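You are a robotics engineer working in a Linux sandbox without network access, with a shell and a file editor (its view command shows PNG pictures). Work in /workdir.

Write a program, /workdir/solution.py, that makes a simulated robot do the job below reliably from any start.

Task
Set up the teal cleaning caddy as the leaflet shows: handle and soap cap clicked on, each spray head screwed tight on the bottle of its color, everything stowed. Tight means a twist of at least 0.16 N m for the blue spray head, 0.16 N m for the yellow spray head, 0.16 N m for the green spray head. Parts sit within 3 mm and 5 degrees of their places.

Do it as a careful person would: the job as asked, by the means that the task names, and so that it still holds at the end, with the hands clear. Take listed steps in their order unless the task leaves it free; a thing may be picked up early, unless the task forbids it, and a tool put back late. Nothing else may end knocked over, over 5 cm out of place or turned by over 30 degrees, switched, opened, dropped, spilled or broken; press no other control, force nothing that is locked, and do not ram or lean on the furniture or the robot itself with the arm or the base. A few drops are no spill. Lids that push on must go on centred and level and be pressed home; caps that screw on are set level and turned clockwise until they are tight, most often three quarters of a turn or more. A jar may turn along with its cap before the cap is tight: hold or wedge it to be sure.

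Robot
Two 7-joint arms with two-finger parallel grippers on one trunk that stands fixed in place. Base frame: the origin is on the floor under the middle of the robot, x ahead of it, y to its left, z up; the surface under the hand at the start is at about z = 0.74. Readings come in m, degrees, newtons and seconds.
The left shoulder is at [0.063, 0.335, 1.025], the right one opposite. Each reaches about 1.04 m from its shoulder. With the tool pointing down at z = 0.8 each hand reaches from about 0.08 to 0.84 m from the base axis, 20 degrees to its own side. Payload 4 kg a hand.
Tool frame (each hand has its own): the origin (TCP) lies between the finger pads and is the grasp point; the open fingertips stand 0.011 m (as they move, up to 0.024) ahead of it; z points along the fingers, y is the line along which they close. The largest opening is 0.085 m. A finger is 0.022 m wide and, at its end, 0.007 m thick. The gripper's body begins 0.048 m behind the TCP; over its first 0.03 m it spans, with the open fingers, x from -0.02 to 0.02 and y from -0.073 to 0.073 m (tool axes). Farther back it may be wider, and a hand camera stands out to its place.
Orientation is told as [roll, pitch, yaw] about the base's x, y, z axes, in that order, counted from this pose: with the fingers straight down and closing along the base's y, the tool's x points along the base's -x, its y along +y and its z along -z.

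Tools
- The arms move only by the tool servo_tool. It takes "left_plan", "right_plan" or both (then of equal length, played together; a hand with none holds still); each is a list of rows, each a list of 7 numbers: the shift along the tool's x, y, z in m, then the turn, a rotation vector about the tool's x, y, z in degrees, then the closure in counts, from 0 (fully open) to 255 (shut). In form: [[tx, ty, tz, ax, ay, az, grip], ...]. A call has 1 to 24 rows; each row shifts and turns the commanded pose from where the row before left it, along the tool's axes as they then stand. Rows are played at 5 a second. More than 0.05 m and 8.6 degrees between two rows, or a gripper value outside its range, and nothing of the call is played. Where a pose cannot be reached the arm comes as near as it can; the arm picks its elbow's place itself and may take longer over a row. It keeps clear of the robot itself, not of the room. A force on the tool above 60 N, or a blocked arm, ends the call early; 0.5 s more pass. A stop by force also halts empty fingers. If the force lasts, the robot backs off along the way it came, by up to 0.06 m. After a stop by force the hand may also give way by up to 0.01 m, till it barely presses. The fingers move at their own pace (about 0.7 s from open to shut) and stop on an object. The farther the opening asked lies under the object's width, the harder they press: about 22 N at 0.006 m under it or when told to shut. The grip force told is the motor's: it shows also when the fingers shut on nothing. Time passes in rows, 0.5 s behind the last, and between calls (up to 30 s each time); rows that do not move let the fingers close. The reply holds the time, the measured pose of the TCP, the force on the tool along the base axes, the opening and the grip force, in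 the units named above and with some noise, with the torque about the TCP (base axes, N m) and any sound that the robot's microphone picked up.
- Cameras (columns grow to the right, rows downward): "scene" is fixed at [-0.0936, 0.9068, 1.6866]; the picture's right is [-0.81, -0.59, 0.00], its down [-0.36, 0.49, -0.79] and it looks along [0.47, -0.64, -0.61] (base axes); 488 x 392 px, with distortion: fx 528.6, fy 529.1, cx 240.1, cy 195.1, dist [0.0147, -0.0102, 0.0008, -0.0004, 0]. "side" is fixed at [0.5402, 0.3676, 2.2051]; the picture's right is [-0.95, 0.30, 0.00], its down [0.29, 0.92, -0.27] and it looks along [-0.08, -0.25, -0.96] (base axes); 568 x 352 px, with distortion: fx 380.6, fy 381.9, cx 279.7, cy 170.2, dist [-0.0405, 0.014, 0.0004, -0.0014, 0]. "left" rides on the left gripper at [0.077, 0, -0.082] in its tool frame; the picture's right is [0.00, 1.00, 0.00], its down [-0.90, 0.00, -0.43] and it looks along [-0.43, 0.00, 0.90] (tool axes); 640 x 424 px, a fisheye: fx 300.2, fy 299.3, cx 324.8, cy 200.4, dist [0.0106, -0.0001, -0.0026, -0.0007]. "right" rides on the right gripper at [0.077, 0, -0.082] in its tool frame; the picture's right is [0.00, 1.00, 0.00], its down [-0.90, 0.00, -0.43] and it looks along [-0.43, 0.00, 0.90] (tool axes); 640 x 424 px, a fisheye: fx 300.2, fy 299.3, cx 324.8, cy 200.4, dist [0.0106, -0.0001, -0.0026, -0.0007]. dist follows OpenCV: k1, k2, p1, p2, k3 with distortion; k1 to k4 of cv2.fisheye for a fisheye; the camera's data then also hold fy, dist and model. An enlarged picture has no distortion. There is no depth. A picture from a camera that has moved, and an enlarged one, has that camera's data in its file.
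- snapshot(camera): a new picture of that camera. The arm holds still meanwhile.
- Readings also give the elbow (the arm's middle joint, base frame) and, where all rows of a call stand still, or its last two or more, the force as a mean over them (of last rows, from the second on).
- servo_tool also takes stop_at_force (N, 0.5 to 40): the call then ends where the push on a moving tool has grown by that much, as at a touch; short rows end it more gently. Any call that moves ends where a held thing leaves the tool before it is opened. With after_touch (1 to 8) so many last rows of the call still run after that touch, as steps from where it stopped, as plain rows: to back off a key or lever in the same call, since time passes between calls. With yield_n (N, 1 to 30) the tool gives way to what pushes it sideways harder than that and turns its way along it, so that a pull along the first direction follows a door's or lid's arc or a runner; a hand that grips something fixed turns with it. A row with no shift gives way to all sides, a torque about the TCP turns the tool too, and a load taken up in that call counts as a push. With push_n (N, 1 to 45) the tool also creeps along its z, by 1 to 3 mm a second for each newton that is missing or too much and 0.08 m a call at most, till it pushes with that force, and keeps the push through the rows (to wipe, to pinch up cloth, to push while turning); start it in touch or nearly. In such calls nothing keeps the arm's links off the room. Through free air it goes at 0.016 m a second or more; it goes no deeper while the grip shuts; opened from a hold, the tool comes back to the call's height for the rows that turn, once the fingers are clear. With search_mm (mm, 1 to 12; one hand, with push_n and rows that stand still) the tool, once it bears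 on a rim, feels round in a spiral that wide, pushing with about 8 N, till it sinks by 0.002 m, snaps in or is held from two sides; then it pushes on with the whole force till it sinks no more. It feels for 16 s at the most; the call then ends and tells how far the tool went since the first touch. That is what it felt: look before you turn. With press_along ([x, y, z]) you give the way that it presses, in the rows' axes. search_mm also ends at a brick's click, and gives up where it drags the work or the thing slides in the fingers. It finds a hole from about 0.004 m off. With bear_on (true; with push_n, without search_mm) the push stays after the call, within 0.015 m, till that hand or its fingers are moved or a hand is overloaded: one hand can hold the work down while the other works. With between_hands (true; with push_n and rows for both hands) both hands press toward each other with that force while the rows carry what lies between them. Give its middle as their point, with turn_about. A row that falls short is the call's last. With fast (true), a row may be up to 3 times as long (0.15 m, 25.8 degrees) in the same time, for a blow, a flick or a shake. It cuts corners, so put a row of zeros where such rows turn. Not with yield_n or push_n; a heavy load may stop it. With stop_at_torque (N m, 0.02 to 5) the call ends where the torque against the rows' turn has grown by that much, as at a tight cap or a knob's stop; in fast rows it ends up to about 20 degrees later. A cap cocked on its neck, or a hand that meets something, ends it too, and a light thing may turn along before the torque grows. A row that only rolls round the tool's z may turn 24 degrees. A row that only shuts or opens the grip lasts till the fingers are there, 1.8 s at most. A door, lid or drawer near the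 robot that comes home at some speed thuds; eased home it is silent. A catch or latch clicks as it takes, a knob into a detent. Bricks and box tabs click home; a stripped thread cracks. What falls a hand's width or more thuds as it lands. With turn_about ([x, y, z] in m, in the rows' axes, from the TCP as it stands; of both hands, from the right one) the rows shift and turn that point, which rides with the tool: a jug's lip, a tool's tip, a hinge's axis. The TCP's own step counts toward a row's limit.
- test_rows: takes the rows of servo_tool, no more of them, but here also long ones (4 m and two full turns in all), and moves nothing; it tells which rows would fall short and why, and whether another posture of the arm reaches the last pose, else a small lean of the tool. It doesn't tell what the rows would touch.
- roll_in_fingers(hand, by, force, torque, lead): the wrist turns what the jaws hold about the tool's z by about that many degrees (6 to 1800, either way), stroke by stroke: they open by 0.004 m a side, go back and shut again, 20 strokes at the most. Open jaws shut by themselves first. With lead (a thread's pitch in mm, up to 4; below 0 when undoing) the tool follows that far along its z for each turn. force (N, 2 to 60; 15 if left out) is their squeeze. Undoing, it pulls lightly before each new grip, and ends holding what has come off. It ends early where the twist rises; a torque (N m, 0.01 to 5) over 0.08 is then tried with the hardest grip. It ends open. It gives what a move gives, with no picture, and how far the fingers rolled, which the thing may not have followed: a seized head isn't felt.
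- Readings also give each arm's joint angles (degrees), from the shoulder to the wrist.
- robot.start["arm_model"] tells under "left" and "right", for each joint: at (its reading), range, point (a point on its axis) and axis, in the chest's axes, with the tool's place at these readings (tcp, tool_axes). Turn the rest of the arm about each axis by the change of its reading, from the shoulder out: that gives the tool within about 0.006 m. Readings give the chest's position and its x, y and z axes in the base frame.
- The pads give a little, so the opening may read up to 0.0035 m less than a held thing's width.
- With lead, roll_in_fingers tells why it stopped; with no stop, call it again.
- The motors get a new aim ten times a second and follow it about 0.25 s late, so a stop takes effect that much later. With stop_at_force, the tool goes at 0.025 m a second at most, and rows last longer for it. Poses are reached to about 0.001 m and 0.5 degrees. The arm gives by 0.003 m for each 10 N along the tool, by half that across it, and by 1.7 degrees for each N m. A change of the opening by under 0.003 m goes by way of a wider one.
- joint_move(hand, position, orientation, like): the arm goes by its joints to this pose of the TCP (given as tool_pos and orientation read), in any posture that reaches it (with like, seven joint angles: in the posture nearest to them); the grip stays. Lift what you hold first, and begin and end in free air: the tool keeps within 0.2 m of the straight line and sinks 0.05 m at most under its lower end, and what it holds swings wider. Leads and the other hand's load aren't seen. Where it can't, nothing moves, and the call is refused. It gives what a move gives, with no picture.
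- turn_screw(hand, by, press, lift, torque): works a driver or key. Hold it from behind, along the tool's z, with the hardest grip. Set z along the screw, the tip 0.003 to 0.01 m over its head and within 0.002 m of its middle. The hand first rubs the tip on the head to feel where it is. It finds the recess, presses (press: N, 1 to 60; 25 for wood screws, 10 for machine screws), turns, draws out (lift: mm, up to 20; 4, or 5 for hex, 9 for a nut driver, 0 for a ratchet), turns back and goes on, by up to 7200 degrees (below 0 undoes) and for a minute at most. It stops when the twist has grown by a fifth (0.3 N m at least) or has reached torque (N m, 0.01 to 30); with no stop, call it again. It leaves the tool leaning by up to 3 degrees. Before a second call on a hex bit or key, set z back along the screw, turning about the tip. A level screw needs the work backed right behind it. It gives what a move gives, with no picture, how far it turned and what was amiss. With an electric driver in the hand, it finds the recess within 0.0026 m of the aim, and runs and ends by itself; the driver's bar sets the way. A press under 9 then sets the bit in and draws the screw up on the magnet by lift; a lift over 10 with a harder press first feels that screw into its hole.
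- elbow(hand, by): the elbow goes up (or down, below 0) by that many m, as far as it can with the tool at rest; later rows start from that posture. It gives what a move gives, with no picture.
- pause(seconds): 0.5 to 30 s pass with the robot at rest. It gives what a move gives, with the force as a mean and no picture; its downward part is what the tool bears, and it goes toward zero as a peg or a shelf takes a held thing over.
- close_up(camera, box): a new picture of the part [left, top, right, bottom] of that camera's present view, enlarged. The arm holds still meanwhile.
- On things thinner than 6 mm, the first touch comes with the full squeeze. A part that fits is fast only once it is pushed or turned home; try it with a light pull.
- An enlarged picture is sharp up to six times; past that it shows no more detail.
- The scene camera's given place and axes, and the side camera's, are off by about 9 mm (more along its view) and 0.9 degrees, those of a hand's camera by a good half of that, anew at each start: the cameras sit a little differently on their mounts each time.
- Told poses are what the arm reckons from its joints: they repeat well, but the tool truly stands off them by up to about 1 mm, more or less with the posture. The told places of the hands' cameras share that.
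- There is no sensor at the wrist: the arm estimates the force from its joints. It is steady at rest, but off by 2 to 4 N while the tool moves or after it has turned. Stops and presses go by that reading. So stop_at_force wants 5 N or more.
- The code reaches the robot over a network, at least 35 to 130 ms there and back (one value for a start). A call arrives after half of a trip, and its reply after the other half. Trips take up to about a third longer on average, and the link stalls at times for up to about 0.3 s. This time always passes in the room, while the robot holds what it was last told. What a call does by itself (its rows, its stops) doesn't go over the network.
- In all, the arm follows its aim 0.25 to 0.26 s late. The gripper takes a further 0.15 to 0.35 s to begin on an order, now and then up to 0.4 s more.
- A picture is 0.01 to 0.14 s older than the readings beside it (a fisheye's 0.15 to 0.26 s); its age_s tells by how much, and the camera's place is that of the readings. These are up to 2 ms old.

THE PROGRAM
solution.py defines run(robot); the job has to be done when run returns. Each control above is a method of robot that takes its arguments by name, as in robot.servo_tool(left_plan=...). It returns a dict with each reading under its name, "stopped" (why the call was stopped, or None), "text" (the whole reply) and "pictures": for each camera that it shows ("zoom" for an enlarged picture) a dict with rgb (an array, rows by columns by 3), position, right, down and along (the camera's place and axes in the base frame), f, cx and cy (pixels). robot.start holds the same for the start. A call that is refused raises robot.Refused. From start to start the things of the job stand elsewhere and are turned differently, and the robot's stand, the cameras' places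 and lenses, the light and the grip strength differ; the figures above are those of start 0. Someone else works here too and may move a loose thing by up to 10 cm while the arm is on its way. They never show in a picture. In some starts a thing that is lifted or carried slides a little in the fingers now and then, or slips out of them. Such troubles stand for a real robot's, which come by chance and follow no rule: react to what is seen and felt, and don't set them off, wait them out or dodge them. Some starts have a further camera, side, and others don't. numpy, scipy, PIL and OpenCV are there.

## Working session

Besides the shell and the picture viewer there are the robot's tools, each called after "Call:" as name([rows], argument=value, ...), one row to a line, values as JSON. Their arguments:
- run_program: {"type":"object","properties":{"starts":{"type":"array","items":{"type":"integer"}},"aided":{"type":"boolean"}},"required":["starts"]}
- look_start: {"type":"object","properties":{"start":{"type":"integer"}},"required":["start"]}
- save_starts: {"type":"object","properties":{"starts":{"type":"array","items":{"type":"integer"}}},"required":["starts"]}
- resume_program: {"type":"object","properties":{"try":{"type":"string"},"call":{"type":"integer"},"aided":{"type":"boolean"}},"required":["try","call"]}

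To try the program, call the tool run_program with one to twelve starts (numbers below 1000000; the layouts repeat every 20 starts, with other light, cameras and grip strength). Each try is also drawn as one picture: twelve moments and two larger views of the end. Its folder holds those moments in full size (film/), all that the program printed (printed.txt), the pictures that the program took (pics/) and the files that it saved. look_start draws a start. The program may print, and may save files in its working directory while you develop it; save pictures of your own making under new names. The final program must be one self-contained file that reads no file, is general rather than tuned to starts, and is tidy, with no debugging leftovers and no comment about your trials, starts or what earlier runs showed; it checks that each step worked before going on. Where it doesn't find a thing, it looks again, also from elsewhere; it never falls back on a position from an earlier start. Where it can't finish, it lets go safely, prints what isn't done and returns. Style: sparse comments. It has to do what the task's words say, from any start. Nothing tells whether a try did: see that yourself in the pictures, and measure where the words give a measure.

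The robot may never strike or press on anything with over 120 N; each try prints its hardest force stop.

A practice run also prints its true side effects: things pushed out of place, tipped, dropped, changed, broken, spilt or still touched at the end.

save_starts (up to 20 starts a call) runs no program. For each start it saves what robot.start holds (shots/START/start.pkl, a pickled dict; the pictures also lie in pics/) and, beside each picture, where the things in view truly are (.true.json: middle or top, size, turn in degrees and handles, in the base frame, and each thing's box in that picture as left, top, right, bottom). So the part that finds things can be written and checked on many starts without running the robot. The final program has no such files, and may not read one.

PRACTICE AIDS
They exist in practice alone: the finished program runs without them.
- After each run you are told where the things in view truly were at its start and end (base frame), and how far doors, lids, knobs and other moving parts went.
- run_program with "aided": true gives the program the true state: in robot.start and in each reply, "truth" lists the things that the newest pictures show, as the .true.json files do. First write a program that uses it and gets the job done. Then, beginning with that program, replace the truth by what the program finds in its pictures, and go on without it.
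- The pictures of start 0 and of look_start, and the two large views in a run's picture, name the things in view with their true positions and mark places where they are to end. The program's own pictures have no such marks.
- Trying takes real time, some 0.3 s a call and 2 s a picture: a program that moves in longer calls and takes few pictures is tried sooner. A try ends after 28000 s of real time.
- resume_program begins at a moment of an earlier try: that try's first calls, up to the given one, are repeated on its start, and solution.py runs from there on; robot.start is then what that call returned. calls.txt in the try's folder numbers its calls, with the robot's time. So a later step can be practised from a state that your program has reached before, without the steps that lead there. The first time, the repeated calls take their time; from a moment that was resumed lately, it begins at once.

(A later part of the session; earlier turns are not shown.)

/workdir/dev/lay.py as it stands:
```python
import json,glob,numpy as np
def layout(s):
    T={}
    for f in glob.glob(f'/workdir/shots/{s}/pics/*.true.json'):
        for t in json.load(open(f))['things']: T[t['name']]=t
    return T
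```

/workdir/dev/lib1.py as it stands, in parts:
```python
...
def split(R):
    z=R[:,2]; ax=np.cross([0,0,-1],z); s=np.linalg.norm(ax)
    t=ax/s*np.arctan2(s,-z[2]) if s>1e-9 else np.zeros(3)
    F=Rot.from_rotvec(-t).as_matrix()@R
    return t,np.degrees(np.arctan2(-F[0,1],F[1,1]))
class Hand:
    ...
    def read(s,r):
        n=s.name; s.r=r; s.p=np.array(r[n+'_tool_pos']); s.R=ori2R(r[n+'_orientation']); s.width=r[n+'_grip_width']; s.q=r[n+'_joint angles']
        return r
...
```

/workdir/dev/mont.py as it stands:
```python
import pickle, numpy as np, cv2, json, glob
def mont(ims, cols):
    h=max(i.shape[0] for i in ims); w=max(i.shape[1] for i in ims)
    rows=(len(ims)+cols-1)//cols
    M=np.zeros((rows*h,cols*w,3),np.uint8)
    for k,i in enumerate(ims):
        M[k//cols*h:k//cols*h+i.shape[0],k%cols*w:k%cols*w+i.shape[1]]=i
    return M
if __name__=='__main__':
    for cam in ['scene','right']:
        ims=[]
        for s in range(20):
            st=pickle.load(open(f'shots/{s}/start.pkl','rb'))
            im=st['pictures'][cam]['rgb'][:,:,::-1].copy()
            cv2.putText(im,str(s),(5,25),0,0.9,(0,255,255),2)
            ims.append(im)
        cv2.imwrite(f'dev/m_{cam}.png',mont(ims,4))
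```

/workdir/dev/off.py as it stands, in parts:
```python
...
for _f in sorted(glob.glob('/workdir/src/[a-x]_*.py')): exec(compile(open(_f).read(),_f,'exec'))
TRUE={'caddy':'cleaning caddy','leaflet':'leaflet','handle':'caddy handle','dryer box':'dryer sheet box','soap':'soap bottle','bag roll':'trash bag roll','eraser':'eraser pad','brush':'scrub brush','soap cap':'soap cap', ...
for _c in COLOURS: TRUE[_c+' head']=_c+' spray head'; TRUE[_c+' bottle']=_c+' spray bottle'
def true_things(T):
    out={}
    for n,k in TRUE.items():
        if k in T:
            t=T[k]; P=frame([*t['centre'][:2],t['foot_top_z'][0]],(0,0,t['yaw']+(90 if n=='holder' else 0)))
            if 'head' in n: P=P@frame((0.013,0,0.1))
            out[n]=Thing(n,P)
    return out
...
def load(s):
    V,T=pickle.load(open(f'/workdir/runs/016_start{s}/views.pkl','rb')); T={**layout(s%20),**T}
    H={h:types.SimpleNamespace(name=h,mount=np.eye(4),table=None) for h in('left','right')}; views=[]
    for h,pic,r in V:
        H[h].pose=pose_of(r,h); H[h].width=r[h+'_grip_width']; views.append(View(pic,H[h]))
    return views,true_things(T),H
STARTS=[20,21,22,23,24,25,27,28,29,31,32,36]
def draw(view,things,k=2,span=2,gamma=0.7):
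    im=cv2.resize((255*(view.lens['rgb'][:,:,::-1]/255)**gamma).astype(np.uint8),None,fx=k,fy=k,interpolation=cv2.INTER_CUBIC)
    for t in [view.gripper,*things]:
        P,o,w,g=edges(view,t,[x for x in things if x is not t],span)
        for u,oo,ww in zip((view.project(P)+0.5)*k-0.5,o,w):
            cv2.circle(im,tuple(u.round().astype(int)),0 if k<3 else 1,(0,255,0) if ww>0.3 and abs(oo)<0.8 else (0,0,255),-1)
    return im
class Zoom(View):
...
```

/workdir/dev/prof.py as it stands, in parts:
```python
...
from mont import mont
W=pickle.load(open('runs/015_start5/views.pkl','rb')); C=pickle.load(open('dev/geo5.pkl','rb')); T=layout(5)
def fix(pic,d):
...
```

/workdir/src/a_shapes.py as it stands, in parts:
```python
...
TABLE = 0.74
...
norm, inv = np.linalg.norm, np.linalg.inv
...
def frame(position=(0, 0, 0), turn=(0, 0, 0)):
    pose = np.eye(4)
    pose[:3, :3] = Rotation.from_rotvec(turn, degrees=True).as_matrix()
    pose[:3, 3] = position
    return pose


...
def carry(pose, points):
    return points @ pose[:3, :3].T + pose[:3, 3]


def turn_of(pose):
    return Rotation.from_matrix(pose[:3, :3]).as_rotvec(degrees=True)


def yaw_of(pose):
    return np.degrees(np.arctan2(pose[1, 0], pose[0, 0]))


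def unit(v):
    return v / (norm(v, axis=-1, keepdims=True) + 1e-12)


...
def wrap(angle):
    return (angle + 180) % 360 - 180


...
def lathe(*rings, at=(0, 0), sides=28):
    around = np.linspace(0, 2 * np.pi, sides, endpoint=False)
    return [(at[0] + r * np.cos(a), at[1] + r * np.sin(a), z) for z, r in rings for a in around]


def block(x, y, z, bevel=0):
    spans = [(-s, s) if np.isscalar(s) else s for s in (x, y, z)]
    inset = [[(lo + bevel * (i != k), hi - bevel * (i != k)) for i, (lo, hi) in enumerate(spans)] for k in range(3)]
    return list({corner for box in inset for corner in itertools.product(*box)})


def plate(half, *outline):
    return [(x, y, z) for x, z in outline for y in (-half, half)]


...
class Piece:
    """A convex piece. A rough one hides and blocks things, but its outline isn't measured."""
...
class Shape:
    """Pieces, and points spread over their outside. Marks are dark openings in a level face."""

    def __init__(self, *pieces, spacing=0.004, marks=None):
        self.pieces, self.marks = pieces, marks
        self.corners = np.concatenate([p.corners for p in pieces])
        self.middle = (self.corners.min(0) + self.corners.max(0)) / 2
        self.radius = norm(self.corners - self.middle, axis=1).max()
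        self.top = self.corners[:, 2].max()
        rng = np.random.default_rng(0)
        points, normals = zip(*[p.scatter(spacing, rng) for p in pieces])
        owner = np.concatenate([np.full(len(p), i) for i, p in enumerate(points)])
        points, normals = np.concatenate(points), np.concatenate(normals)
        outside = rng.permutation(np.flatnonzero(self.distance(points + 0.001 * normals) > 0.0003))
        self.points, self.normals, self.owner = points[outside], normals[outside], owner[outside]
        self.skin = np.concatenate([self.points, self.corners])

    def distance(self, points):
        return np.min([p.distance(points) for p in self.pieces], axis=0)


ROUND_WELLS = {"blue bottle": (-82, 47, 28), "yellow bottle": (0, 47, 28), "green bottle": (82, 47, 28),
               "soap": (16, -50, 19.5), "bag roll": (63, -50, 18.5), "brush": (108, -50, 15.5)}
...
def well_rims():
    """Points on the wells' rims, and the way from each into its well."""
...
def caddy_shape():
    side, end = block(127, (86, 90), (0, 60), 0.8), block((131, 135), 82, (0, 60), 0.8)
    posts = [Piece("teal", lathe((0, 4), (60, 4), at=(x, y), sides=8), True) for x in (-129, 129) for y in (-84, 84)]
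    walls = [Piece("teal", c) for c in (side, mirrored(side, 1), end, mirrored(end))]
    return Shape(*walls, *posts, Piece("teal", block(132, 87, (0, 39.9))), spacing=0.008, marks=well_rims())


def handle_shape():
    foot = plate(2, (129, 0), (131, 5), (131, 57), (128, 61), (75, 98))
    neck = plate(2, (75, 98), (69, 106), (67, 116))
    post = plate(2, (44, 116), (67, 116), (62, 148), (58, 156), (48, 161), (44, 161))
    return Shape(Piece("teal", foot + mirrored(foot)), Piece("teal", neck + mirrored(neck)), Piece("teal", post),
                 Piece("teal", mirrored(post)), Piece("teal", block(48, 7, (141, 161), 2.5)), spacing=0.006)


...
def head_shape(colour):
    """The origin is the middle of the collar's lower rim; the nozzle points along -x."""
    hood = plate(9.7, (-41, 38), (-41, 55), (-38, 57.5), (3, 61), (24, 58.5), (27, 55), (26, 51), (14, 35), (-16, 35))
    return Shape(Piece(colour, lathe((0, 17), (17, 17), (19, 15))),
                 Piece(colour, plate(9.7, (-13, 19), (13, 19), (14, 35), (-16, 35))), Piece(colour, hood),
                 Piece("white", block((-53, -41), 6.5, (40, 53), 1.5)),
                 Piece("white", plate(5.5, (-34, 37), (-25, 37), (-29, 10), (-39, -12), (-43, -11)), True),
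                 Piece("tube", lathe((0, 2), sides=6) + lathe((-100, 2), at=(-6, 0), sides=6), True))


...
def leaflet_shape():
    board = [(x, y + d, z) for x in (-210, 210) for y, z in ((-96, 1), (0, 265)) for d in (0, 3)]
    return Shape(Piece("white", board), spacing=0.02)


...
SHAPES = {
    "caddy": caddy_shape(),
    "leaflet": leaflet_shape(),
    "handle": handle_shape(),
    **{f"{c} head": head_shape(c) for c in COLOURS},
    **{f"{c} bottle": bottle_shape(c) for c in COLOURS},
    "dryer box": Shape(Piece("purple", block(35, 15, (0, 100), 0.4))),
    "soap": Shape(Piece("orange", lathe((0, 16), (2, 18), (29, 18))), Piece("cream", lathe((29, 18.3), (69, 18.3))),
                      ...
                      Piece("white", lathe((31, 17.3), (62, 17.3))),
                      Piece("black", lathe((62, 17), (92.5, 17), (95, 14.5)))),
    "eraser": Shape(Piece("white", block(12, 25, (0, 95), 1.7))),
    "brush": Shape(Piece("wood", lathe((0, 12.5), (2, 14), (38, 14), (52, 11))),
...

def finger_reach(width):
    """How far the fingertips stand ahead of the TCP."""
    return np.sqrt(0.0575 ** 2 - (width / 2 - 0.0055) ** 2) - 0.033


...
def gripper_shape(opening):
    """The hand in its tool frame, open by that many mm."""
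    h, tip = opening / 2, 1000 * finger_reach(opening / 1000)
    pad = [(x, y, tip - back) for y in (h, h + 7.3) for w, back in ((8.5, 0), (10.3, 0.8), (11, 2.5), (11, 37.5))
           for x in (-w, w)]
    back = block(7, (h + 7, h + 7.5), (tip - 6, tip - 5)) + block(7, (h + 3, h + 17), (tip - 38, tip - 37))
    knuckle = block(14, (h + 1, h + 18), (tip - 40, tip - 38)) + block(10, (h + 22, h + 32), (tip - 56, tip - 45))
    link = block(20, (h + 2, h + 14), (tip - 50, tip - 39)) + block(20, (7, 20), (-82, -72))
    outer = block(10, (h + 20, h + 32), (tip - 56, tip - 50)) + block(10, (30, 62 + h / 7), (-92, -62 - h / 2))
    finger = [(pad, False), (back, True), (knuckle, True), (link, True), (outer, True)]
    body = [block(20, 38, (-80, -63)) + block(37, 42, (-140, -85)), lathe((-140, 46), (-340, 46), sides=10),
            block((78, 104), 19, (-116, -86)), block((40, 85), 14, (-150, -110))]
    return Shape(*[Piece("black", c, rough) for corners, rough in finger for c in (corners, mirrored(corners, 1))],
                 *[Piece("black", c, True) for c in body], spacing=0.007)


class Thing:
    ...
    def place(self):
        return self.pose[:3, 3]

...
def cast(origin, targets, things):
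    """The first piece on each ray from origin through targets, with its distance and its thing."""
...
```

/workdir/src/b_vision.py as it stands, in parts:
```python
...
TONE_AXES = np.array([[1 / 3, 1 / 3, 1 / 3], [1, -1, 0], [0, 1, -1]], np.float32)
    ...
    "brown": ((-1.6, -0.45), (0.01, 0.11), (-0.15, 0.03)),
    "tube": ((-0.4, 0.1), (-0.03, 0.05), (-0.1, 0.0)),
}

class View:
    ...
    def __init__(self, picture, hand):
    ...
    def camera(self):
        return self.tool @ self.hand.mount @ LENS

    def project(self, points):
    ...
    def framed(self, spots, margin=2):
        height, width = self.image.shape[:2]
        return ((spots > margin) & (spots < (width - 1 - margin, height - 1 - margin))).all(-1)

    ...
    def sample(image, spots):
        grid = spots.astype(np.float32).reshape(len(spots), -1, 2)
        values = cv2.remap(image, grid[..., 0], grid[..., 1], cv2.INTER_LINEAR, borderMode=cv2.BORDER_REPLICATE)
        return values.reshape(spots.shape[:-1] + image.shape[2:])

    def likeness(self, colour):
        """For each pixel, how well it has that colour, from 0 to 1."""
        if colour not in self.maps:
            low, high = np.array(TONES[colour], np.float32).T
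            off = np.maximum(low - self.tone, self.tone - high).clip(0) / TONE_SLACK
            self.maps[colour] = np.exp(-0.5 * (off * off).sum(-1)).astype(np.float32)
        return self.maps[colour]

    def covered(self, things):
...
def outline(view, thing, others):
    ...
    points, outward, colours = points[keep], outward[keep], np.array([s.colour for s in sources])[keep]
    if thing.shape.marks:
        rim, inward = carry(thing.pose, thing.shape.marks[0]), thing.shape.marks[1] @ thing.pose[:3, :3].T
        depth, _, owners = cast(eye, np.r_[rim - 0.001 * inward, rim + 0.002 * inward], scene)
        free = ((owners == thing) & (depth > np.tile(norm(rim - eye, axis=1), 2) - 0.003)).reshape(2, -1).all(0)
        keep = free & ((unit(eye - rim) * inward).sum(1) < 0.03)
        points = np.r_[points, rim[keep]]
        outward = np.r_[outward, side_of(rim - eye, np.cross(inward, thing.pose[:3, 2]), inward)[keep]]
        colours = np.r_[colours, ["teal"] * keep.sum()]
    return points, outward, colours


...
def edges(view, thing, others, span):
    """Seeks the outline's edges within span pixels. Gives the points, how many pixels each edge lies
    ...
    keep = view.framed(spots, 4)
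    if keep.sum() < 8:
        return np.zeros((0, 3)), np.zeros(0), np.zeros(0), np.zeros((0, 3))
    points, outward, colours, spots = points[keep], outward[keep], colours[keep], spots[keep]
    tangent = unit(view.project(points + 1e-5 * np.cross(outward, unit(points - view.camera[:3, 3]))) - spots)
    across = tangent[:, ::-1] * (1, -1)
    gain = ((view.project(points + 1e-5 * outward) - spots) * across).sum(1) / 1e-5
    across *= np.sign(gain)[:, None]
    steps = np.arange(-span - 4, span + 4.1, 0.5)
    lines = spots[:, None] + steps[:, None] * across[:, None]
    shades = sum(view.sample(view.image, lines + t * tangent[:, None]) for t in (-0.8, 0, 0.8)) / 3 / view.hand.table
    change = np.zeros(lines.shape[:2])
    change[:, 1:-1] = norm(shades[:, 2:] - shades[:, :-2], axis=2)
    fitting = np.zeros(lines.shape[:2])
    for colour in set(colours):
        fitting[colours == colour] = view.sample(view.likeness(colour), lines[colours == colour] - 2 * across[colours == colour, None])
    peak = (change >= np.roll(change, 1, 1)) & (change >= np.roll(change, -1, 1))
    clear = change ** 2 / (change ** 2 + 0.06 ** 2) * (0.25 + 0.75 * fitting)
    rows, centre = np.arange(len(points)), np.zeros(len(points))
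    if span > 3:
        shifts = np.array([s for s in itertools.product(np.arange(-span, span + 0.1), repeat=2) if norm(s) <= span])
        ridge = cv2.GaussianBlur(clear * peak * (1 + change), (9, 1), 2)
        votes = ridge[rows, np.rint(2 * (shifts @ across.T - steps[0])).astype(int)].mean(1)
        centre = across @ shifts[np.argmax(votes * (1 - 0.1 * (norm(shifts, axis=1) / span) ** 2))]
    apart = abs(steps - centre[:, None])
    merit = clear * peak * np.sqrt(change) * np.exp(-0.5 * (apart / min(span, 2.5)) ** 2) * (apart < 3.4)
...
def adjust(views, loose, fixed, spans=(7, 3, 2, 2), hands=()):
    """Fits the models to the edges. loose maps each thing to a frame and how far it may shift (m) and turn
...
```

View /workdir/dev/t.png

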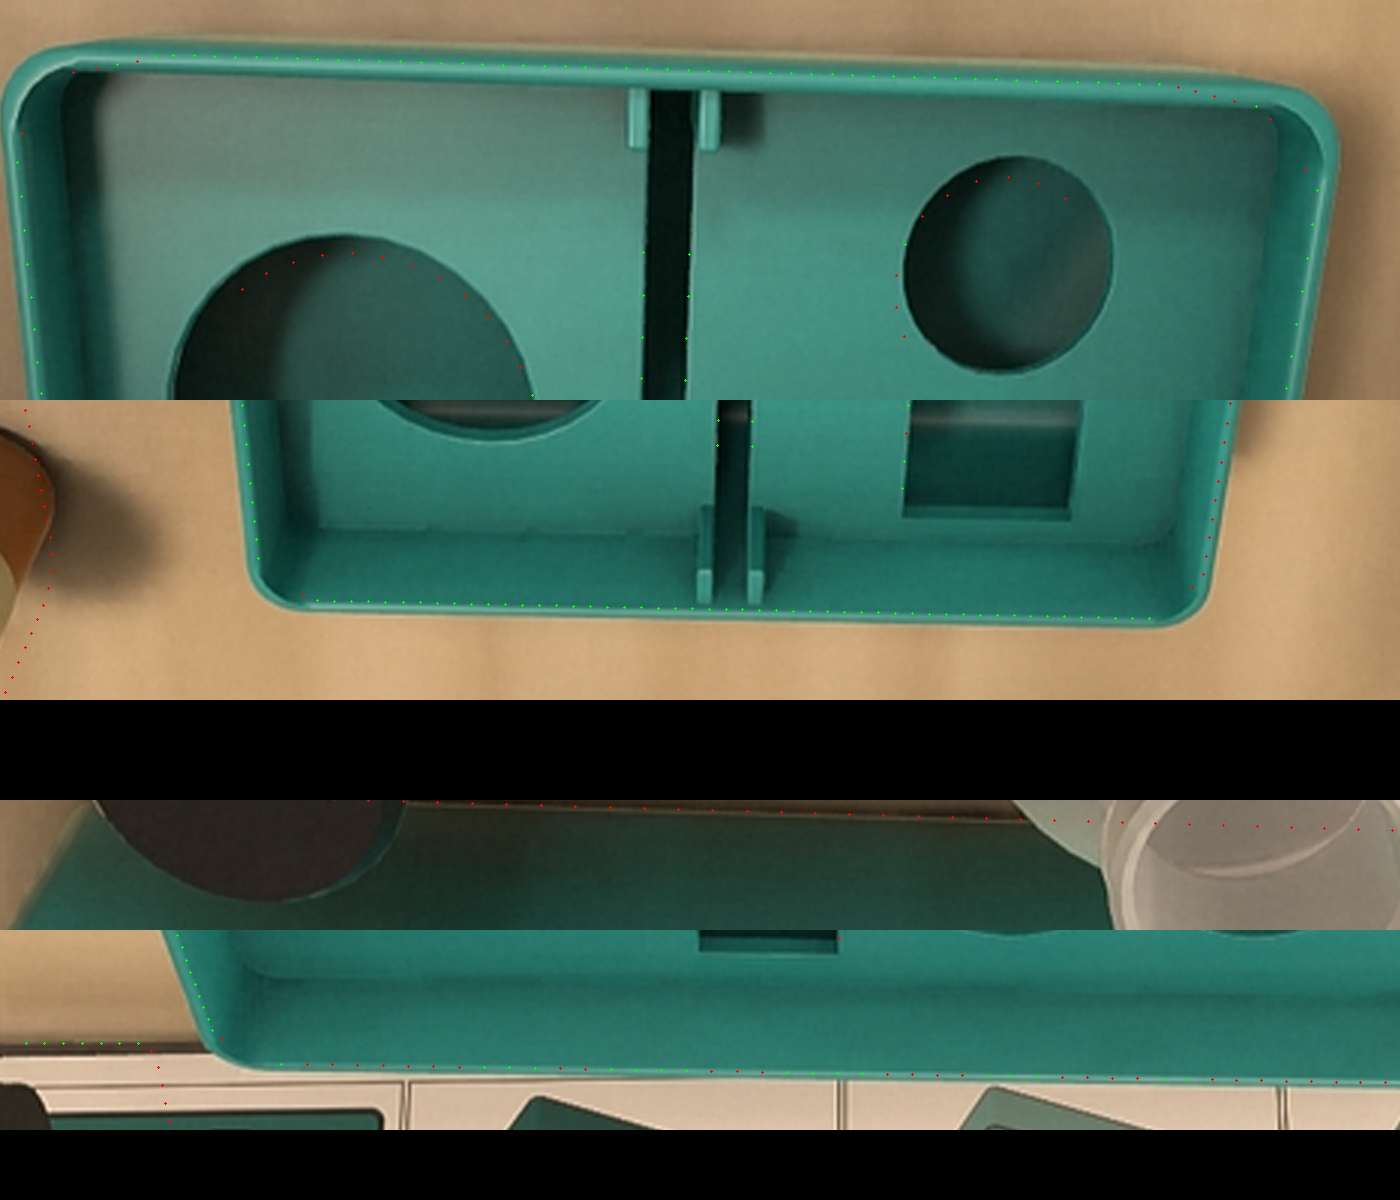

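```bash
cd /workdir && python3 - <<'E'
s=open('src/b_vision.py').read()
a=s.index('    fitting = np.zeros(lines.shape[:2])'); b=s.index('    peak = (change')
s=s[:a]+'''    fitting = (np.roll(shades, 2, 1).sum(2) > np.roll(shades, -2, 1).sum(2)).astype(float)
    for colour in set(colours) - {"rim"}:
        like = view.sample(view.likeness(colour), lines[colours == colour])
        within = np.maximum(np.roll(like, 3, 1), np.roll(like, 5, 1))
        fitting[colours == colour] = within * (1 - 0.9 * np.minimum(np.roll(like, -3, 1), np.roll(like, -5, 1)))
'''+s[b:]
s=s.replace('["teal"] * keep.sum()','["rim"] * keep.sum()').replace("(0.25 + 0.75 * fitting)","(0.15 + 0.85 * fitting)")
s=s.replace("np.arange(-span - 4, span + 4.1, 0.5)","np.arange(-span - 6, span + 6.1, 0.5)")
open('src/b_vision.py','w').write(s)
s=open('src/a_shapes.py').read()
s=s.replace("block(127, (86, 90), (0, 60), 0.8), block((131, 135), 82, (0, 60), 0.8)","block(125, (87, 90), (0, 60), 1), block((132, 135), 80, (0, 60), 1)")
s=s.replace("lathe((0, 4), (60, 4), at=(x, y), sides=8), True) for x in (-129, 129) for y in (-84, 84)","lathe((0, 6), (60, 6), at=(x, y), sides=8), True) for x in (-128, 128) for y in (-83, 83)")
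open('src/a_shapes.py','w').write(s)
E
export OMP_NUM_THREADS=1 OPENBLAS_NUM_THREADS=1; python3 dev/t4.py; cat > dev/t5.py <<'E'
from off import *
W=pickle.load(open('runs/015_start5/views.pkl','rb'))
for i in(10,11,12,13,14):
    v=Zoom(W[i][2],(205,165,125)); c=true_things(layout(5))['caddy']
    import off; pcs=c.shape.pieces
    adjust([v],{c:(frame(c.place),(.01,.01,.003,.3,.3,1))},[],(14,8,4))
    for p in pcs: p.r0=p.rough; p.rough=True
    m=np.array
    pcs[-1].rough=False
    adjust([v],{c:(frame(c.place),(.01,.01,.01,.3,.3,1))},[],(6,3,2))
    for p in pcs: p.rough=p.r0
    P,o,w,g=edges(v,c,[],3); L=carry(inv(c.pose),P)*1000; mm=o/norm(g,axis=1)*1000; nz=unit(g)[:,2]
    print(i,c.place.round(4),[(z,int(k.sum()),np.percentile(mm[k],[25,50,75]).round(2).tolist(),nz[k].mean().round(1)) for z in(0,40,60) for k in [(abs(L[:,2]-z)<2)&(w>.4)] if k.sum()>5])
E
python3 dev/t5.py
```

```text
bottle: down 2 -0.6~0.3 | down 40 -0.5~0.3 | down 53 -0.3~0.3 | down 54 -0.2~0.3 | down 73 -0.6~0.3 | down 86 -0.1~0.3 | side 0 0.3~0.5 | side 40 0.0~0.9 | side 80 -0.1~0.4 | side 120 0.6~0.5 | up 93 0.2~0.3 | up 101 0.0~0.3 | up 136 0.3~0.3 | 
box: side 0 -0.5~0.9 | side 20 -0.2~0.3 | side 40 -0.3~0.4 | side 60 -0.2~0.4 | side 80 -0.4~0.4 | up 100 -0.4~0.3 | 
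brush: down 2 -0.0~0.3 | down 66 -0.9~0.5 | side 0 -0.6~0.7 | side 60 -0.3~0.4 | 
caddy: down 1 -1.9~1.2 | side 0 -0.5~0.7 | side 20 0.3~0.4 | side 40 0.2~0.6 | up 40 -0.1~0.3 | up 59 -1.9~0.5 | 
cap: down 0 -0.3~0.2 | side 0 -0.1~0.4 | up 18 -0.4~0.3 | 
eraser: down 2 -0.1~0.4 | side 0 -0.3~0.4 | side 20 -0.3~0.3 | side 40 -0.2~0.4 | side 60 -0.4~0.4 | side 80 -0.5~0.5 | up 93 -0.5~0.3 | 
gripper: (-1, -1, 0) -0.0~0.0 | (-1, 0, -1) -0.4~0.2 | (0, -1, 0) -0.0~0.1 | (0, -1, 1) -0.0~0.1 | (1, 0, 1) -0.9~0.1 | (1, 1, 0) -0.5~0.6 | 
handle: down 0 2.1~0.4 | down 140 -0.6~0.4 | side 0 -0.5~1.7 | side 20 -0.0~0.7 | side 40 0.0~0.5 | side 100 0.4~0.8 | side 120 0.1~1.0 | side 140 -0.1~1.4 | up 60 -1.2~0.7 | up 70 -0.7~0.6 | up 80 -0.5~0.6 | up 90 -0.0~0.4 | up 110 -1.5~0.7 | up 150 0.3~0.4 | up 160 0.4~0.5 | 
head: down -10 -0.1~0.4 | down 0 -0.0~0.4 | down 30 -0.4~0.4 | down 40 0.2~0.4 | down 50 0.1~0.6 | side 0 0.2~0.5 | side 20 -0.2~0.9 | side 40 -0.2~0.6 | up 10 0.1~0.7 | up 50 -0.8~0.7 | up 60 -0.9~0.3 | 
roll: down 31 0.2~0.3 | down 62 -0.3~0.3 | side 60 -0.7~0.4 | side 80 -0.5~0.4 | up 92 -1.1~0.4 | up 93 -1.0~0.2 | 
soap: down 2 -0.5~0.3 | down 29 0.0~0.4 | down 69 -0.1~0.2 | side 20 -0.1~0.5 | side 60 -0.3~0.3 | up 76 -0.4~0.2 | up 101 -0.7~0.3 | 10 [0.5743 0.042  0.7465] [(40, 149, [-0.03, 0.03, 0.09], np.float64(0.3)), (60, 126, [0.06, 0.17, 0.31], np.float64(0.6))]
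11 [0.5751 0.0497 0.7462] [(0, 49, [-1.08, -1.03, -0.95], np.float64(-0.0)), (40, 188, [0.01, 0.08, 0.17], np.float64(0.1)), (60, 164, [-0.04, 0.04, 0.16], np.float64(0.4))]
12 [0.5809 0.0407 0.7474] [(40, 184, [-0.02, 0.04, 0.13], np.float64(0.2)), (60, 223, [-0.17, 0.0, 0.08], np.float64(0.4))]
13 [0.5819 0.0483 0.7469] [(40, 131, [-0.06, 0.01, 0.1], np.float64(0.3)), (60, 133, [-0.18, 0.09, 0.42], np.float64(0.5))]
14 [0.5718 0.041  0.7452] [(40, 135, [-0.04, 0.03, 0.12], np.float64(0.5)), (60, 129, [0.02, 0.11, 0.2], np.float64(0.6))]
```

```bash
cd /workdir && python3 - <<'E'
s=open('src/b_vision.py').read()
s=s.replace("norm(shades[:, 2:] - shades[:, :-2], axis=2)","norm((shades[:, 2:] - shades[:, :-2]) @ TONE_AXES.T * (0.5, 1, 1), axis=2)").replace("0.06 ** 2","0.025 ** 2")
open('src/b_vision.py','w').write(s)
s=open('src/a_shapes.py').read()
s=s.replace("    side, end = block(125, (87, 90), (0, 60), 1), block((132, 135), 80, (0, 60), 1)\n","    side = block(125, (87, 90), (50, 60), 1) + block(125, (86, 89), (0, 5), 1)\n    end = block((132, 135), 80, (50, 60), 1) + block((131, 134), 80, (0, 5), 1)\n")
open('src/a_shapes.py','w').write(s)
E
export OMP_NUM_THREADS=1 OPENBLAS_NUM_THREADS=1; python3 dev/t4.py; cat > dev/t6.py <<'E'
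from off import *
cal=pickle.load(open('dev/cal.pkl','rb')); ims=[]
for s,i in((21,3),(28,0)):
    V,T,H=load(s)
    for h in H: H[h].mount=cal[s][0][h]
    im=draw(V[i],[],k=6,gamma=0.5); ims+=[im[235*6:375*6,150*6:245*6],im[235*6:375*6,400*6:495*6]]
cv2.imwrite('dev/t.png',cv2.resize(mont(ims,4),None,fx=.7,fy=.7,interpolation=cv2.INTER_AREA))
E
python3 dev/t6.py
```

```text
bottle: down 2 -0.6~0.3 | down 40 -0.5~0.3 | down 53 -0.4~0.3 | down 54 -0.4~0.2 | down 73 -0.5~0.2 | down 86 -0.1~0.3 | side 0 0.0~0.5 | side 40 -0.1~0.6 | side 80 -0.1~0.3 | side 120 0.6~0.4 | up 93 0.1~0.3 | up 101 -0.1~0.3 | up 136 0.2~0.3 | 
box: down 0 -0.9~1.9 | side 0 -1.4~1.1 | side 20 -0.3~0.3 | side 40 -0.3~0.4 | side 60 -0.3~0.4 | side 80 -0.3~0.3 | up 100 -0.3~0.3 | 
brush: down 2 -0.2~0.3 | down 66 -0.8~0.4 | side 0 -0.6~0.5 | side 60 -0.4~0.4 | 
caddy: down 1 -1.4~1.0 | side 0 0.3~0.7 | side 20 0.5~0.4 | side 40 0.3~0.3 | up 40 -0.1~0.3 | up 59 -0.8~0.6 | 
cap: down 0 -0.3~0.3 | side 0 -0.1~0.4 | up 18 -0.5~0.3 | 
eraser: down 2 -0.1~0.4 | side 0 -0.2~0.4 | side 20 -0.2~0.3 | side 40 -0.2~0.4 | side 60 -0.3~0.3 | side 80 -0.5~0.4 | up 93 -0.5~0.3 | 
gripper: (-1, -1, 0) -0.0~0.0 | (-1, 0, -1) -0.4~0.3 | (0, -1, 0) -0.0~0.1 | (0, -1, 1) 0.0~0.1 | (1, 0, 1) -0.9~0.1 | (1, 1, 0) -0.5~0.6 | 
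handle: down 0 2.0~0.5 | down 140 -0.7~0.5 | side 0 -0.3~1.6 | side 20 0.1~0.8 | side 40 0.1~0.5 | side 100 0.7~0.8 | side 120 0.1~1.0 | side 140 -0.2~1.2 | up 60 -0.9~0.6 | up 70 -0.6~0.5 | up 80 -0.2~0.5 | up 90 0.0~0.4 | up 110 -1.5~0.6 | up 150 0.2~0.3 | up 160 0.2~0.5 | 
head: down -10 -0.2~0.4 | down 0 -0.1~0.4 | down 30 -0.5~0.4 | down 40 0.1~0.4 | down 50 -0.1~0.5 | side 0 0.1~0.4 | side 20 -0.3~0.8 | side 40 -0.3~0.8 | up 10 -0.3~0.6 | up 50 -0.9~0.7 | up 60 -0.9~0.3 | 
roll: down 31 0.2~0.3 | down 62 -0.3~0.3 | side 60 -0.7~0.4 | side 80 -0.5~0.4 | up 93 -1.1~0.3 | 
soap: down 2 -0.6~0.2 | down 29 0.0~0.4 | down 69 -0.3~0.2 | side 20 -0.0~0.5 | side 60 -0.5~0.3 | up 76 -0.6~0.3 | up 101 -0.8~0.3 | 
```

View /workdir/dev/t.png

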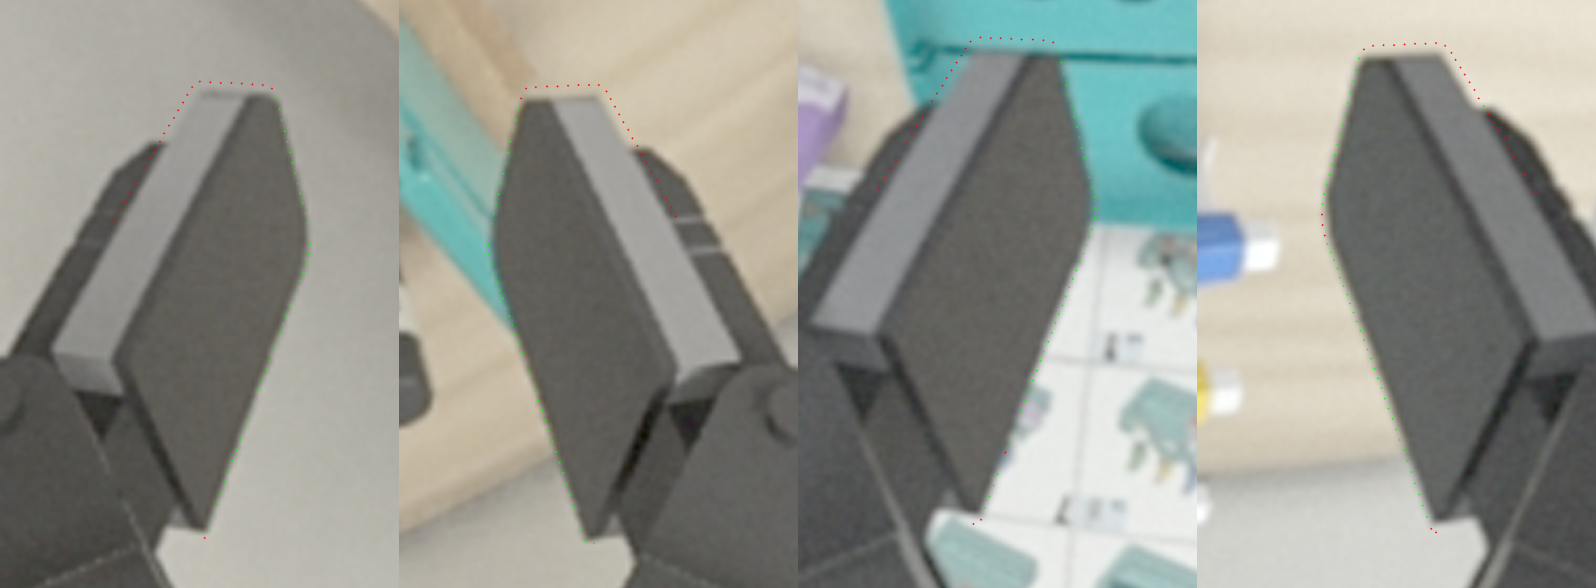

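```bash
cd /workdir && python3 - <<'E'
s=open('src/a_shapes.py').read()
a=s.index('    pad = [(x, y, tip - back)'); b=s.index('    back = block(7')
s=s[:a]+'''    corner = [(11 - RR + RR * np.sin(a), RR - RR * np.cos(a)) for a in np.linspace(0, np.pi / 2, 5)] + [(11, 37)]
    pad = [(x, y, tip - behind) for y in (h, h + 7) for w, behind in corner for x in (-w, w)]
'''+s[b:]
s=s.replace("def finger_reach","import os; RR=float(os.environ.get('RR',5))\ndef finger_reach")
s=s.replace("(131, 57), (128, 61), (75, 98))","(131, 56), (128, 60), (75, 98))").replace("(69, 106), (67, 116))","(69, 106), (67, 114))").replace("(44, 116), (67, 116)","(44, 114), (67, 114)").replace("(141, 161), 2.5","(142, 161), 2.5")
s=s.replace("(-41, 55), (-38, 57.5), (3, 61), (24, 58.5), (27, 55), (26, 51), (14, 35), (-16, 35))","(-41, 55), (-38, 56), (3, 59.8), (24, 57.2), (27, 54.5), (26, 51), (14, 35), (-16, 35))")
s=s.replace("    return Shape(Piece(colour, lathe((0, 17)","    hood += plate(8.3, (-38, 57.3), (3, 61), (23, 58.5))\n    return Shape(Piece(colour, lathe((0, 17)")
s=s.replace("(62, 17), (92.5, 17), (95, 14.5)","(62, 16.8), (92, 16.8), (95, 14)")
open('src/a_shapes.py','w').write(s)
E
cat > dev/t7.py <<'E'
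from off import *
np.set_printoptions(linewidth=200,suppress=True)
E=[];M=[];G=[];B=[]
for s in STARTS:
    V,T,H=load(s); hands=list(H.values())
    adjust(V[:4],{},[],(8,4,3),hands)
    old={n:t.pose.copy() for n,t in T.items()}
    free=[t for n,t in T.items() if n not in('stand','holder','leaflet')]
    adjust(V,{t:(frame(t.place),(.003,.003,.0002,.01,.01,1)) for t in free},[t for t in T.values() if t not in free],(5,3,2),hands)
    E.append([1000*norm(t.place-old[t.name][:3,3]) for t in free]); M+=[np.r_[(carry(h.mount,CAMERA)-CAMERA)*1000,turn_of(h.mount)] for h in hands]
    for v in V[:4]:
        P,o,w,g=edges(v,v.gripper,[],3); n=unit(g)@v.tool[:3,:3]; G+=list(o[(n[:,0]>.5)&(n[:,2]>.4)&(w>.1)])
    for v in V:
        t=T['caddy']; q=Thing('caddy',t.pose.copy()); adjust([v],{q:(frame(q.place),(.003,.003,.01,.01,.01,1))},[x for x in T.values() if x is not t],(3,2,2))
        if len(edges(v,t,[],2)[0])>250: B.append(q.place[2]-TABLE)
print(np.mean(E,0).round(1),np.mean(E).round(2),'mount',np.mean(M,0).round(2),np.std(M,0).round(2),'tip',np.median(G).round(2),'caddy z',np.percentile(B,[16,50,84]).round(4))
E
export OMP_NUM_THREADS=1 OPENBLAS_NUM_THREADS=1; (RR=4 python3 dev/t7.py > /tmp/a; RR=6 python3 dev/t7.py >> /tmp/a) & RR=5 python3 dev/t7.py; RR=3 python3 dev/t7.py; wait; cat /tmp/a
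```

```text
[0.7 0.6 0.6 0.5 0.7 0.9 0.6 0.7 0.9 1.  0.9 1.  1.1 0.8] 0.79 mount [-1.53  0.28  1.29 -0.01 -0.1   0.01] [3.68 3.37 5.61 0.28 0.32 0.32] tip -0.06 caddy z [-0.0025 -0.0016 -0.001 ]
[0.7 0.5 0.6 0.6 0.8 0.9 0.7 0.8 0.9 0.9 0.9 1.  1.1 0.8] 0.8 mount [-1.3   0.41  1.18  0.01 -0.12  0.02] [3.61 3.19 5.55 0.33 0.32 0.31] tip -1.9 caddy z [-0.0025 -0.0015 -0.0011]
[0.7 0.6 0.6 0.5 0.7 0.9 0.6 0.8 0.9 1.  0.9 1.  1.1 0.8] 0.79 mount [-1.49  0.29  1.46 -0.   -0.1   0.01] [3.67 3.37 5.59 0.28 0.32 0.32] tip -0.87 caddy z [-0.0026 -0.0016 -0.001 ]
[0.7 0.7 0.6 0.4 0.7 0.9 0.6 0.8 0.9 1.  0.9 1.  1.1 0.7] 0.79 mount [-1.59  0.24  1.04 -0.01 -0.09 -0.  ] [3.68 3.38 5.67 0.28 0.32 0.33] tip 0.6 caddy z [-0.0023 -0.0014 -0.0008]
```

```bash
cd /workdir && python3 - <<'E'
s=open('src/a_shapes.py').read()
s=s.replace("import os; RR=float(os.environ.get('RR',5))\n","").replace("(11 - RR + RR * np.sin(a), RR - RR * np.cos(a))","(6 + 5 * np.sin(a), 5 - 5 * np.cos(a))")
s=s.replace("def __init__(self, *pieces, spacing=0.004, marks=None):\n        self.pieces, self.marks = pieces, marks","def __init__(self, *pieces, repeat=0, spacing=0.004, marks=None):\n        self.pieces, self.repeat, self.marks = pieces, repeat, marks")
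s=s.replace('"""Pieces, and points spread over their outside. Marks are dark openings in a level face."""','"""Pieces, and points spread over their outside. The shape repeats after a turn by repeat degrees about\n    its z (0 if it is round). Marks are the rims of dark openings in a level face."""')
s=s.replace("spacing=0.008, marks=well_rims())","repeat=360, spacing=0.008,\n                 marks=well_rims())").replace("2.5)), spacing=0.006)","2.5)), repeat=180,\n                 spacing=0.006)")
s=s.replace("at=(-6, 0), sides=6), True))","at=(-6, 0), sides=6), True), repeat=360)").replace('board), spacing=0.02)','board), repeat=360, spacing=0.02)').replace("(0, 100), 0.4)))","(0, 100), 0.4)), repeat=180)").replace("(0, 95), 1.7)))","(0, 95), 1.7)), repeat=180)")
s=s.replace("        self.skin = np.concatenate([self.points, self.corners])\n","""        self.skin = np.concatenate([self.points, self.corners])
        colours = np.array([p.colour for p in pieces])[self.owner]
        self.patches = {c: np.flatnonzero(colours == c) for c in sorted(set(colours) - {"clear"})}
""").replace('Piece("tube"','Piece("clear"')
open('src/a_shapes.py','w').write(s)
s=open('src/b_vision.py').read()
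s=s.replace('    "tube": ((-0.4, 0.1), (-0.03, 0.05), (-0.1, 0.0)),\n','')
s+='''

def match(shape, stance, spots, views, masks, count):
    """How well the pictures' colours fit the shape, standing in that stance at each (x, y, yaw)."""
    cos, sin = (f(np.radians(spots[:, 2:])).astype(np.float32) for f in (np.cos, np.sin))
    shift = np.c_[spots[:, :2], np.zeros(len(spots))].astype(np.float32)[:, None]

    def spun(v):
        x, y, z = v.astype(np.float32).T
        return np.stack([cos * x - sin * y, sin * x + cos * y, np.broadcast_to(z, (len(spots), len(z)))], -1)

    score = 1
    for colour, patch in shape.patches.items():
        patch = patch[:max(5, count // len(shape.patches))]
        points = spun(carry(stance, shape.points[patch])) + shift
        normals = spun(shape.normals[patch] @ stance[:3, :3].T)
        sums = np.zeros((2, 2, len(spots)))
        for view, mask in zip(views, masks):
            back = view.camera[:3, 3].astype(np.float32) - points
            distance = norm(back, axis=2)
            facing = (back * normals).sum(2) / distance
            probes = [(points, facing > 0.15)]
            if count > 20:
                probes.append((points + normals * (0.004 + 0.008 * distance[..., None]), abs(facing) < 0.3))
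            for total, (probe, used) in zip(sums, probes):
                pixels = view.project(probe)
                used = used & view.framed(pixels)
                u, v = np.where(used[..., None], pixels + 0.5, 0).astype(int).transpose(2, 0, 1)
                weight = (used & ~mask[v, u]) * np.minimum(0.4 / distance, 1) ** 2
                total += (weight * view.likeness(colour)[v, u]).sum(1), weight.sum(1)
        doubt = 0.04 * len(patch)
        within, around = sums[0, 0] / (sums[0, 1] + doubt), sums[1, 0] / (sums[1, 1] + doubt)
        score = score * (0.03 + within * (1 - 0.8 * around))
    return score ** (1 / len(shape.patches))


def support(thing, views, others):
    """How well the pictures bear the thing out where it is thought to be, from 0 to 1, and on how many points."""
    found = count = 0
    for view in views:
        _, offset, clear, _ = edges(view, thing, others, 2)
        found, count = found + (np.minimum(2 * clear, 1) * np.exp(-(offset / 1.1) ** 2)).sum(), count + len(offset)
    colours = match(thing.shape, thing.pose, np.zeros((1, 3)), views, [v.covered(hiding(v, thing, others)) for v in views], 300)
    return np.sqrt(found / (count + 15) * colours[0]), count


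def hiding(view, thing, others):
    """Those of the others that stand between the camera and a good part of the thing."""
    points = carry(thing.pose, thing.shape.points[:60])
    eye = view.camera[:3, 3]
    depth, _, owners = cast(eye, points, others)
    ahead = owners[depth < norm(points - eye, axis=1) - 0.002]
    return [t for t in others if (ahead == t).sum() > 3]


def resting(thing, rise=0.0005):
    """The freedom of a thing that rests on something level."""
    upright = thing.tilt < 20
    return frame(thing.place), (0.01, 0.01, rise, 0.1, 0.1, 10 if thing.shape.repeat or not upright else 0.01)


def search(name, stance, area, views, others, tries=4):
    """Seeks a thing in the area (x from, x to, y from, y to). Gives the best find and its support."""
    shape = SHAPES[name]
    step = np.clip(shape.radius / 9, 0.005, 0.014)
    repeat = shape.repeat if stance[2, 2] > 0.9 else 360
    yaws = np.arange(0, repeat, 15) if repeat else [0]
    grid = np.array(np.meshgrid(np.arange(*area[:2], step), np.arange(*area[2:], step))).reshape(2, -1).T
    middles = np.c_[grid, np.full(len(grid), carry(stance, shape.middle)[2])]
    for other in others:
        free = other.shape.distance(carry(inv(other.pose), middles)) > 0.005
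        grid, middles = grid[free], middles[free]
    spots = np.c_[np.repeat(grid, len(yaws), axis=0), np.tile(yaws, len(grid))]
    masks = [view.covered([t for t in others if t.name not in SCENERY]) for view in views]

    def best(spots, count, keep):
        scores = np.concatenate([match(shape, stance, spots[i:i + 20000], views, masks, count)
                                 for i in range(0, len(spots), 20000)])
        order = np.argsort(-scores)[:keep]
        return spots[order], scores[order]

    if not len(spots):
        return None, 0
    for count, keep in ((10, max(1500, len(spots) // 40)), (45, 400), (150, 150)):
        spots, scores = best(spots, count, keep)
    rng, finds, top = np.random.default_rng(0), [], scores[0]
    while len(spots) and len(finds) < tries and scores[0] > 0.5 * top:
        spot = spots[0]
        for width in (1, 0.5, 0.25):
            nearby = spot + rng.normal(size=(60, 3)) * (step, step, 10 * bool(repeat)) * width
            spot = best(np.r_[[spot], nearby], 240, 1)[0][0]
        flips = (0, 180) if name == "caddy" else (0,)
        for flip in flips:
            thing = Thing(name, frame((*spot[:2], 0), (0, 0, spot[2] + flip)) @ stance)
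            adjust(views, {thing: resting(thing)}, others, (6, 3, 2))
            finds.append((thing, support(thing, views, others)[0]))
        apart = (norm(spots[:, :2] - spots[0, :2], axis=1) > 3 * step) | \\
                (abs((spots[:, 2] - spots[0, 2] + repeat / 2) % max(repeat, 1) - repeat / 2) > 40)
        spots, scores = spots[apart], scores[apart]
    search.all = finds
    return max(finds, key=lambda find: find[1])


SCENERY = ("stand", "holder", "leaflet", "wall")
'''
open('src/b_vision.py','w').write(s)
E
cat > dev/t8.py <<'E'
from off import *
np.set_printoptions(linewidth=200,suppress=True)
ORDER=['caddy','handle','blue head','yellow head','green head','leaflet','blue bottle','yellow bottle','green bottle','dryer box','soap','bag roll','eraser','brush','soap cap']
for s in map(int,sys.argv[1:]):
    t0=time.time(); V,T,H=load(s); hands=list(H.values())
    adjust(V[:4],{},[],(8,4,3),hands); F=[]; out=[]
    for n in ORDER:
        z=TABLE+(0.12 if 'head' in n else 0.006 if n=='handle' else 0)
        t,sc=search(n,frame((0,0,z)),(.28,1.0,-.7,.7),V,F); F.append(t)
        e=1000*norm(t.place-T[n].place) if n in T else -1; rp=t.shape.repeat
        ey=abs((yaw_of(t.pose)-yaw_of(T[n].pose)+rp/2)%rp-rp/2) if rp and n in T else 0
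        other=max([b for a,b in search.all if norm(a.place-t.place)>0.01 or (rp==360 and abs(wrap(yaw_of(a.pose)-yaw_of(t.pose)))>20)]+[0])
        out.append('%s%s %.2f/%.2f'%(n[0]+n.split()[-1][:2],' **%.0fmm %.0fd'%(e,ey) if e>4 or ey>4 else '',sc,other))
    print(s,'%.0fs'%(time.time()-t0),' '.join(out).replace('0.','.'),F[5].place[:2].round(3),round(yaw_of(F[5].pose)),flush=True)
E
export OMP_NUM_THREADS=1 OPENBLAS_NUM_THREADS=1; python3 dev/t8.py 20 21 22 > /tmp/a & python3 dev/t8.py 23 24 32; wait; cat /tmp/a
```

```text
23 40s cca .64/.53 hha .54/.00 bhe .58/.25 yhe .57/.33 ghe .54/.21 lle .24/.20 bbo .67/.27 ybo .56/.00 gbo .56/.00 dbo .49/.19 sso .56/.00 bro .55/.17 eer **519mm 33d .35/.29 bbr .72/.34 sca **343mm 0d .43/.32 [ 0.59  -0.571] 18
24 38s cca **4mm 1d .50/.45 hha **11mm 14d .21/.20 bhe .53/.25 yhe .55/.34 ghe **6mm 3d .48/.16 lle **661mm 113d .23/.13 bbo .31/.17 ybo .36/.00 gbo .40/.00 dbo **5mm 1d .47/.22 sso .48/.00 bro **8mm 0d .45/.16 eer **482mm 86d .33/.00 bbr **4mm 0d .48/.27 sca **7mm 0d .51/.38 [ 0.677 -0.574] 20
32 35s cca .63/.51 hha .50/.22 bhe .46/.30 yhe .42/.21 ghe .49/.25 lle **761mm 84d .15/.14 bbo .54/.15 ybo .42/.15 gbo .59/.00 dbo .59/.36 sso .61/.00 bro .57/.18 eer **1120mm 89d .38/.35 bbr .63/.32 sca .63/.36 [ 0.455 -0.621] -6
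20 38s cca .64/.55 hha **44mm 9d .27/.26 bhe .73/.32 yhe .66/.29 ghe **5mm 6d .64/.38 lle **644mm 95d .18/.18 bbo .65/.00 ybo **4mm 0d .66/.26 gbo .64/.19 dbo **15mm 3d .48/.32 sso .57/.00 bro **765mm 0d .25/.00 eer **9mm 57d .43/.35 bbr .60/.33 sca .60/.38 [ 0.392 -0.612] 3
21 36s cca .65/.52 hha .56/.26 bhe .58/.35 yhe .56/.34 ghe .57/.26 lle .20/.17 bbo .57/.00 ybo .63/.00 gbo .60/.00 dbo .67/.42 sso .65/.00 bro .75/.09 eer .70/.39 bbr .68/.27 sca .70/.24 [ 0.463 -0.633] 10
22 39s cca **52mm 85d .28/.26 hha **442mm 4d .26/.20 bhe .37/.27 yhe .36/.20 ghe **5mm 3d .38/.17 lle .24/.24 bbo **14mm 0d .30/.29 ybo **4mm 0d .40/.21 gbo **5mm 0d .32/.00 dbo **7mm 1d .41/.30 sso **5mm 0d .46/.00 bro **9mm 0d .39/.21 eer **715mm 10d .36/.36 bbr **453mm 0d .34/.33 sca **512mm 0d .35/.28 [ 0.53  -0.682] 24
```

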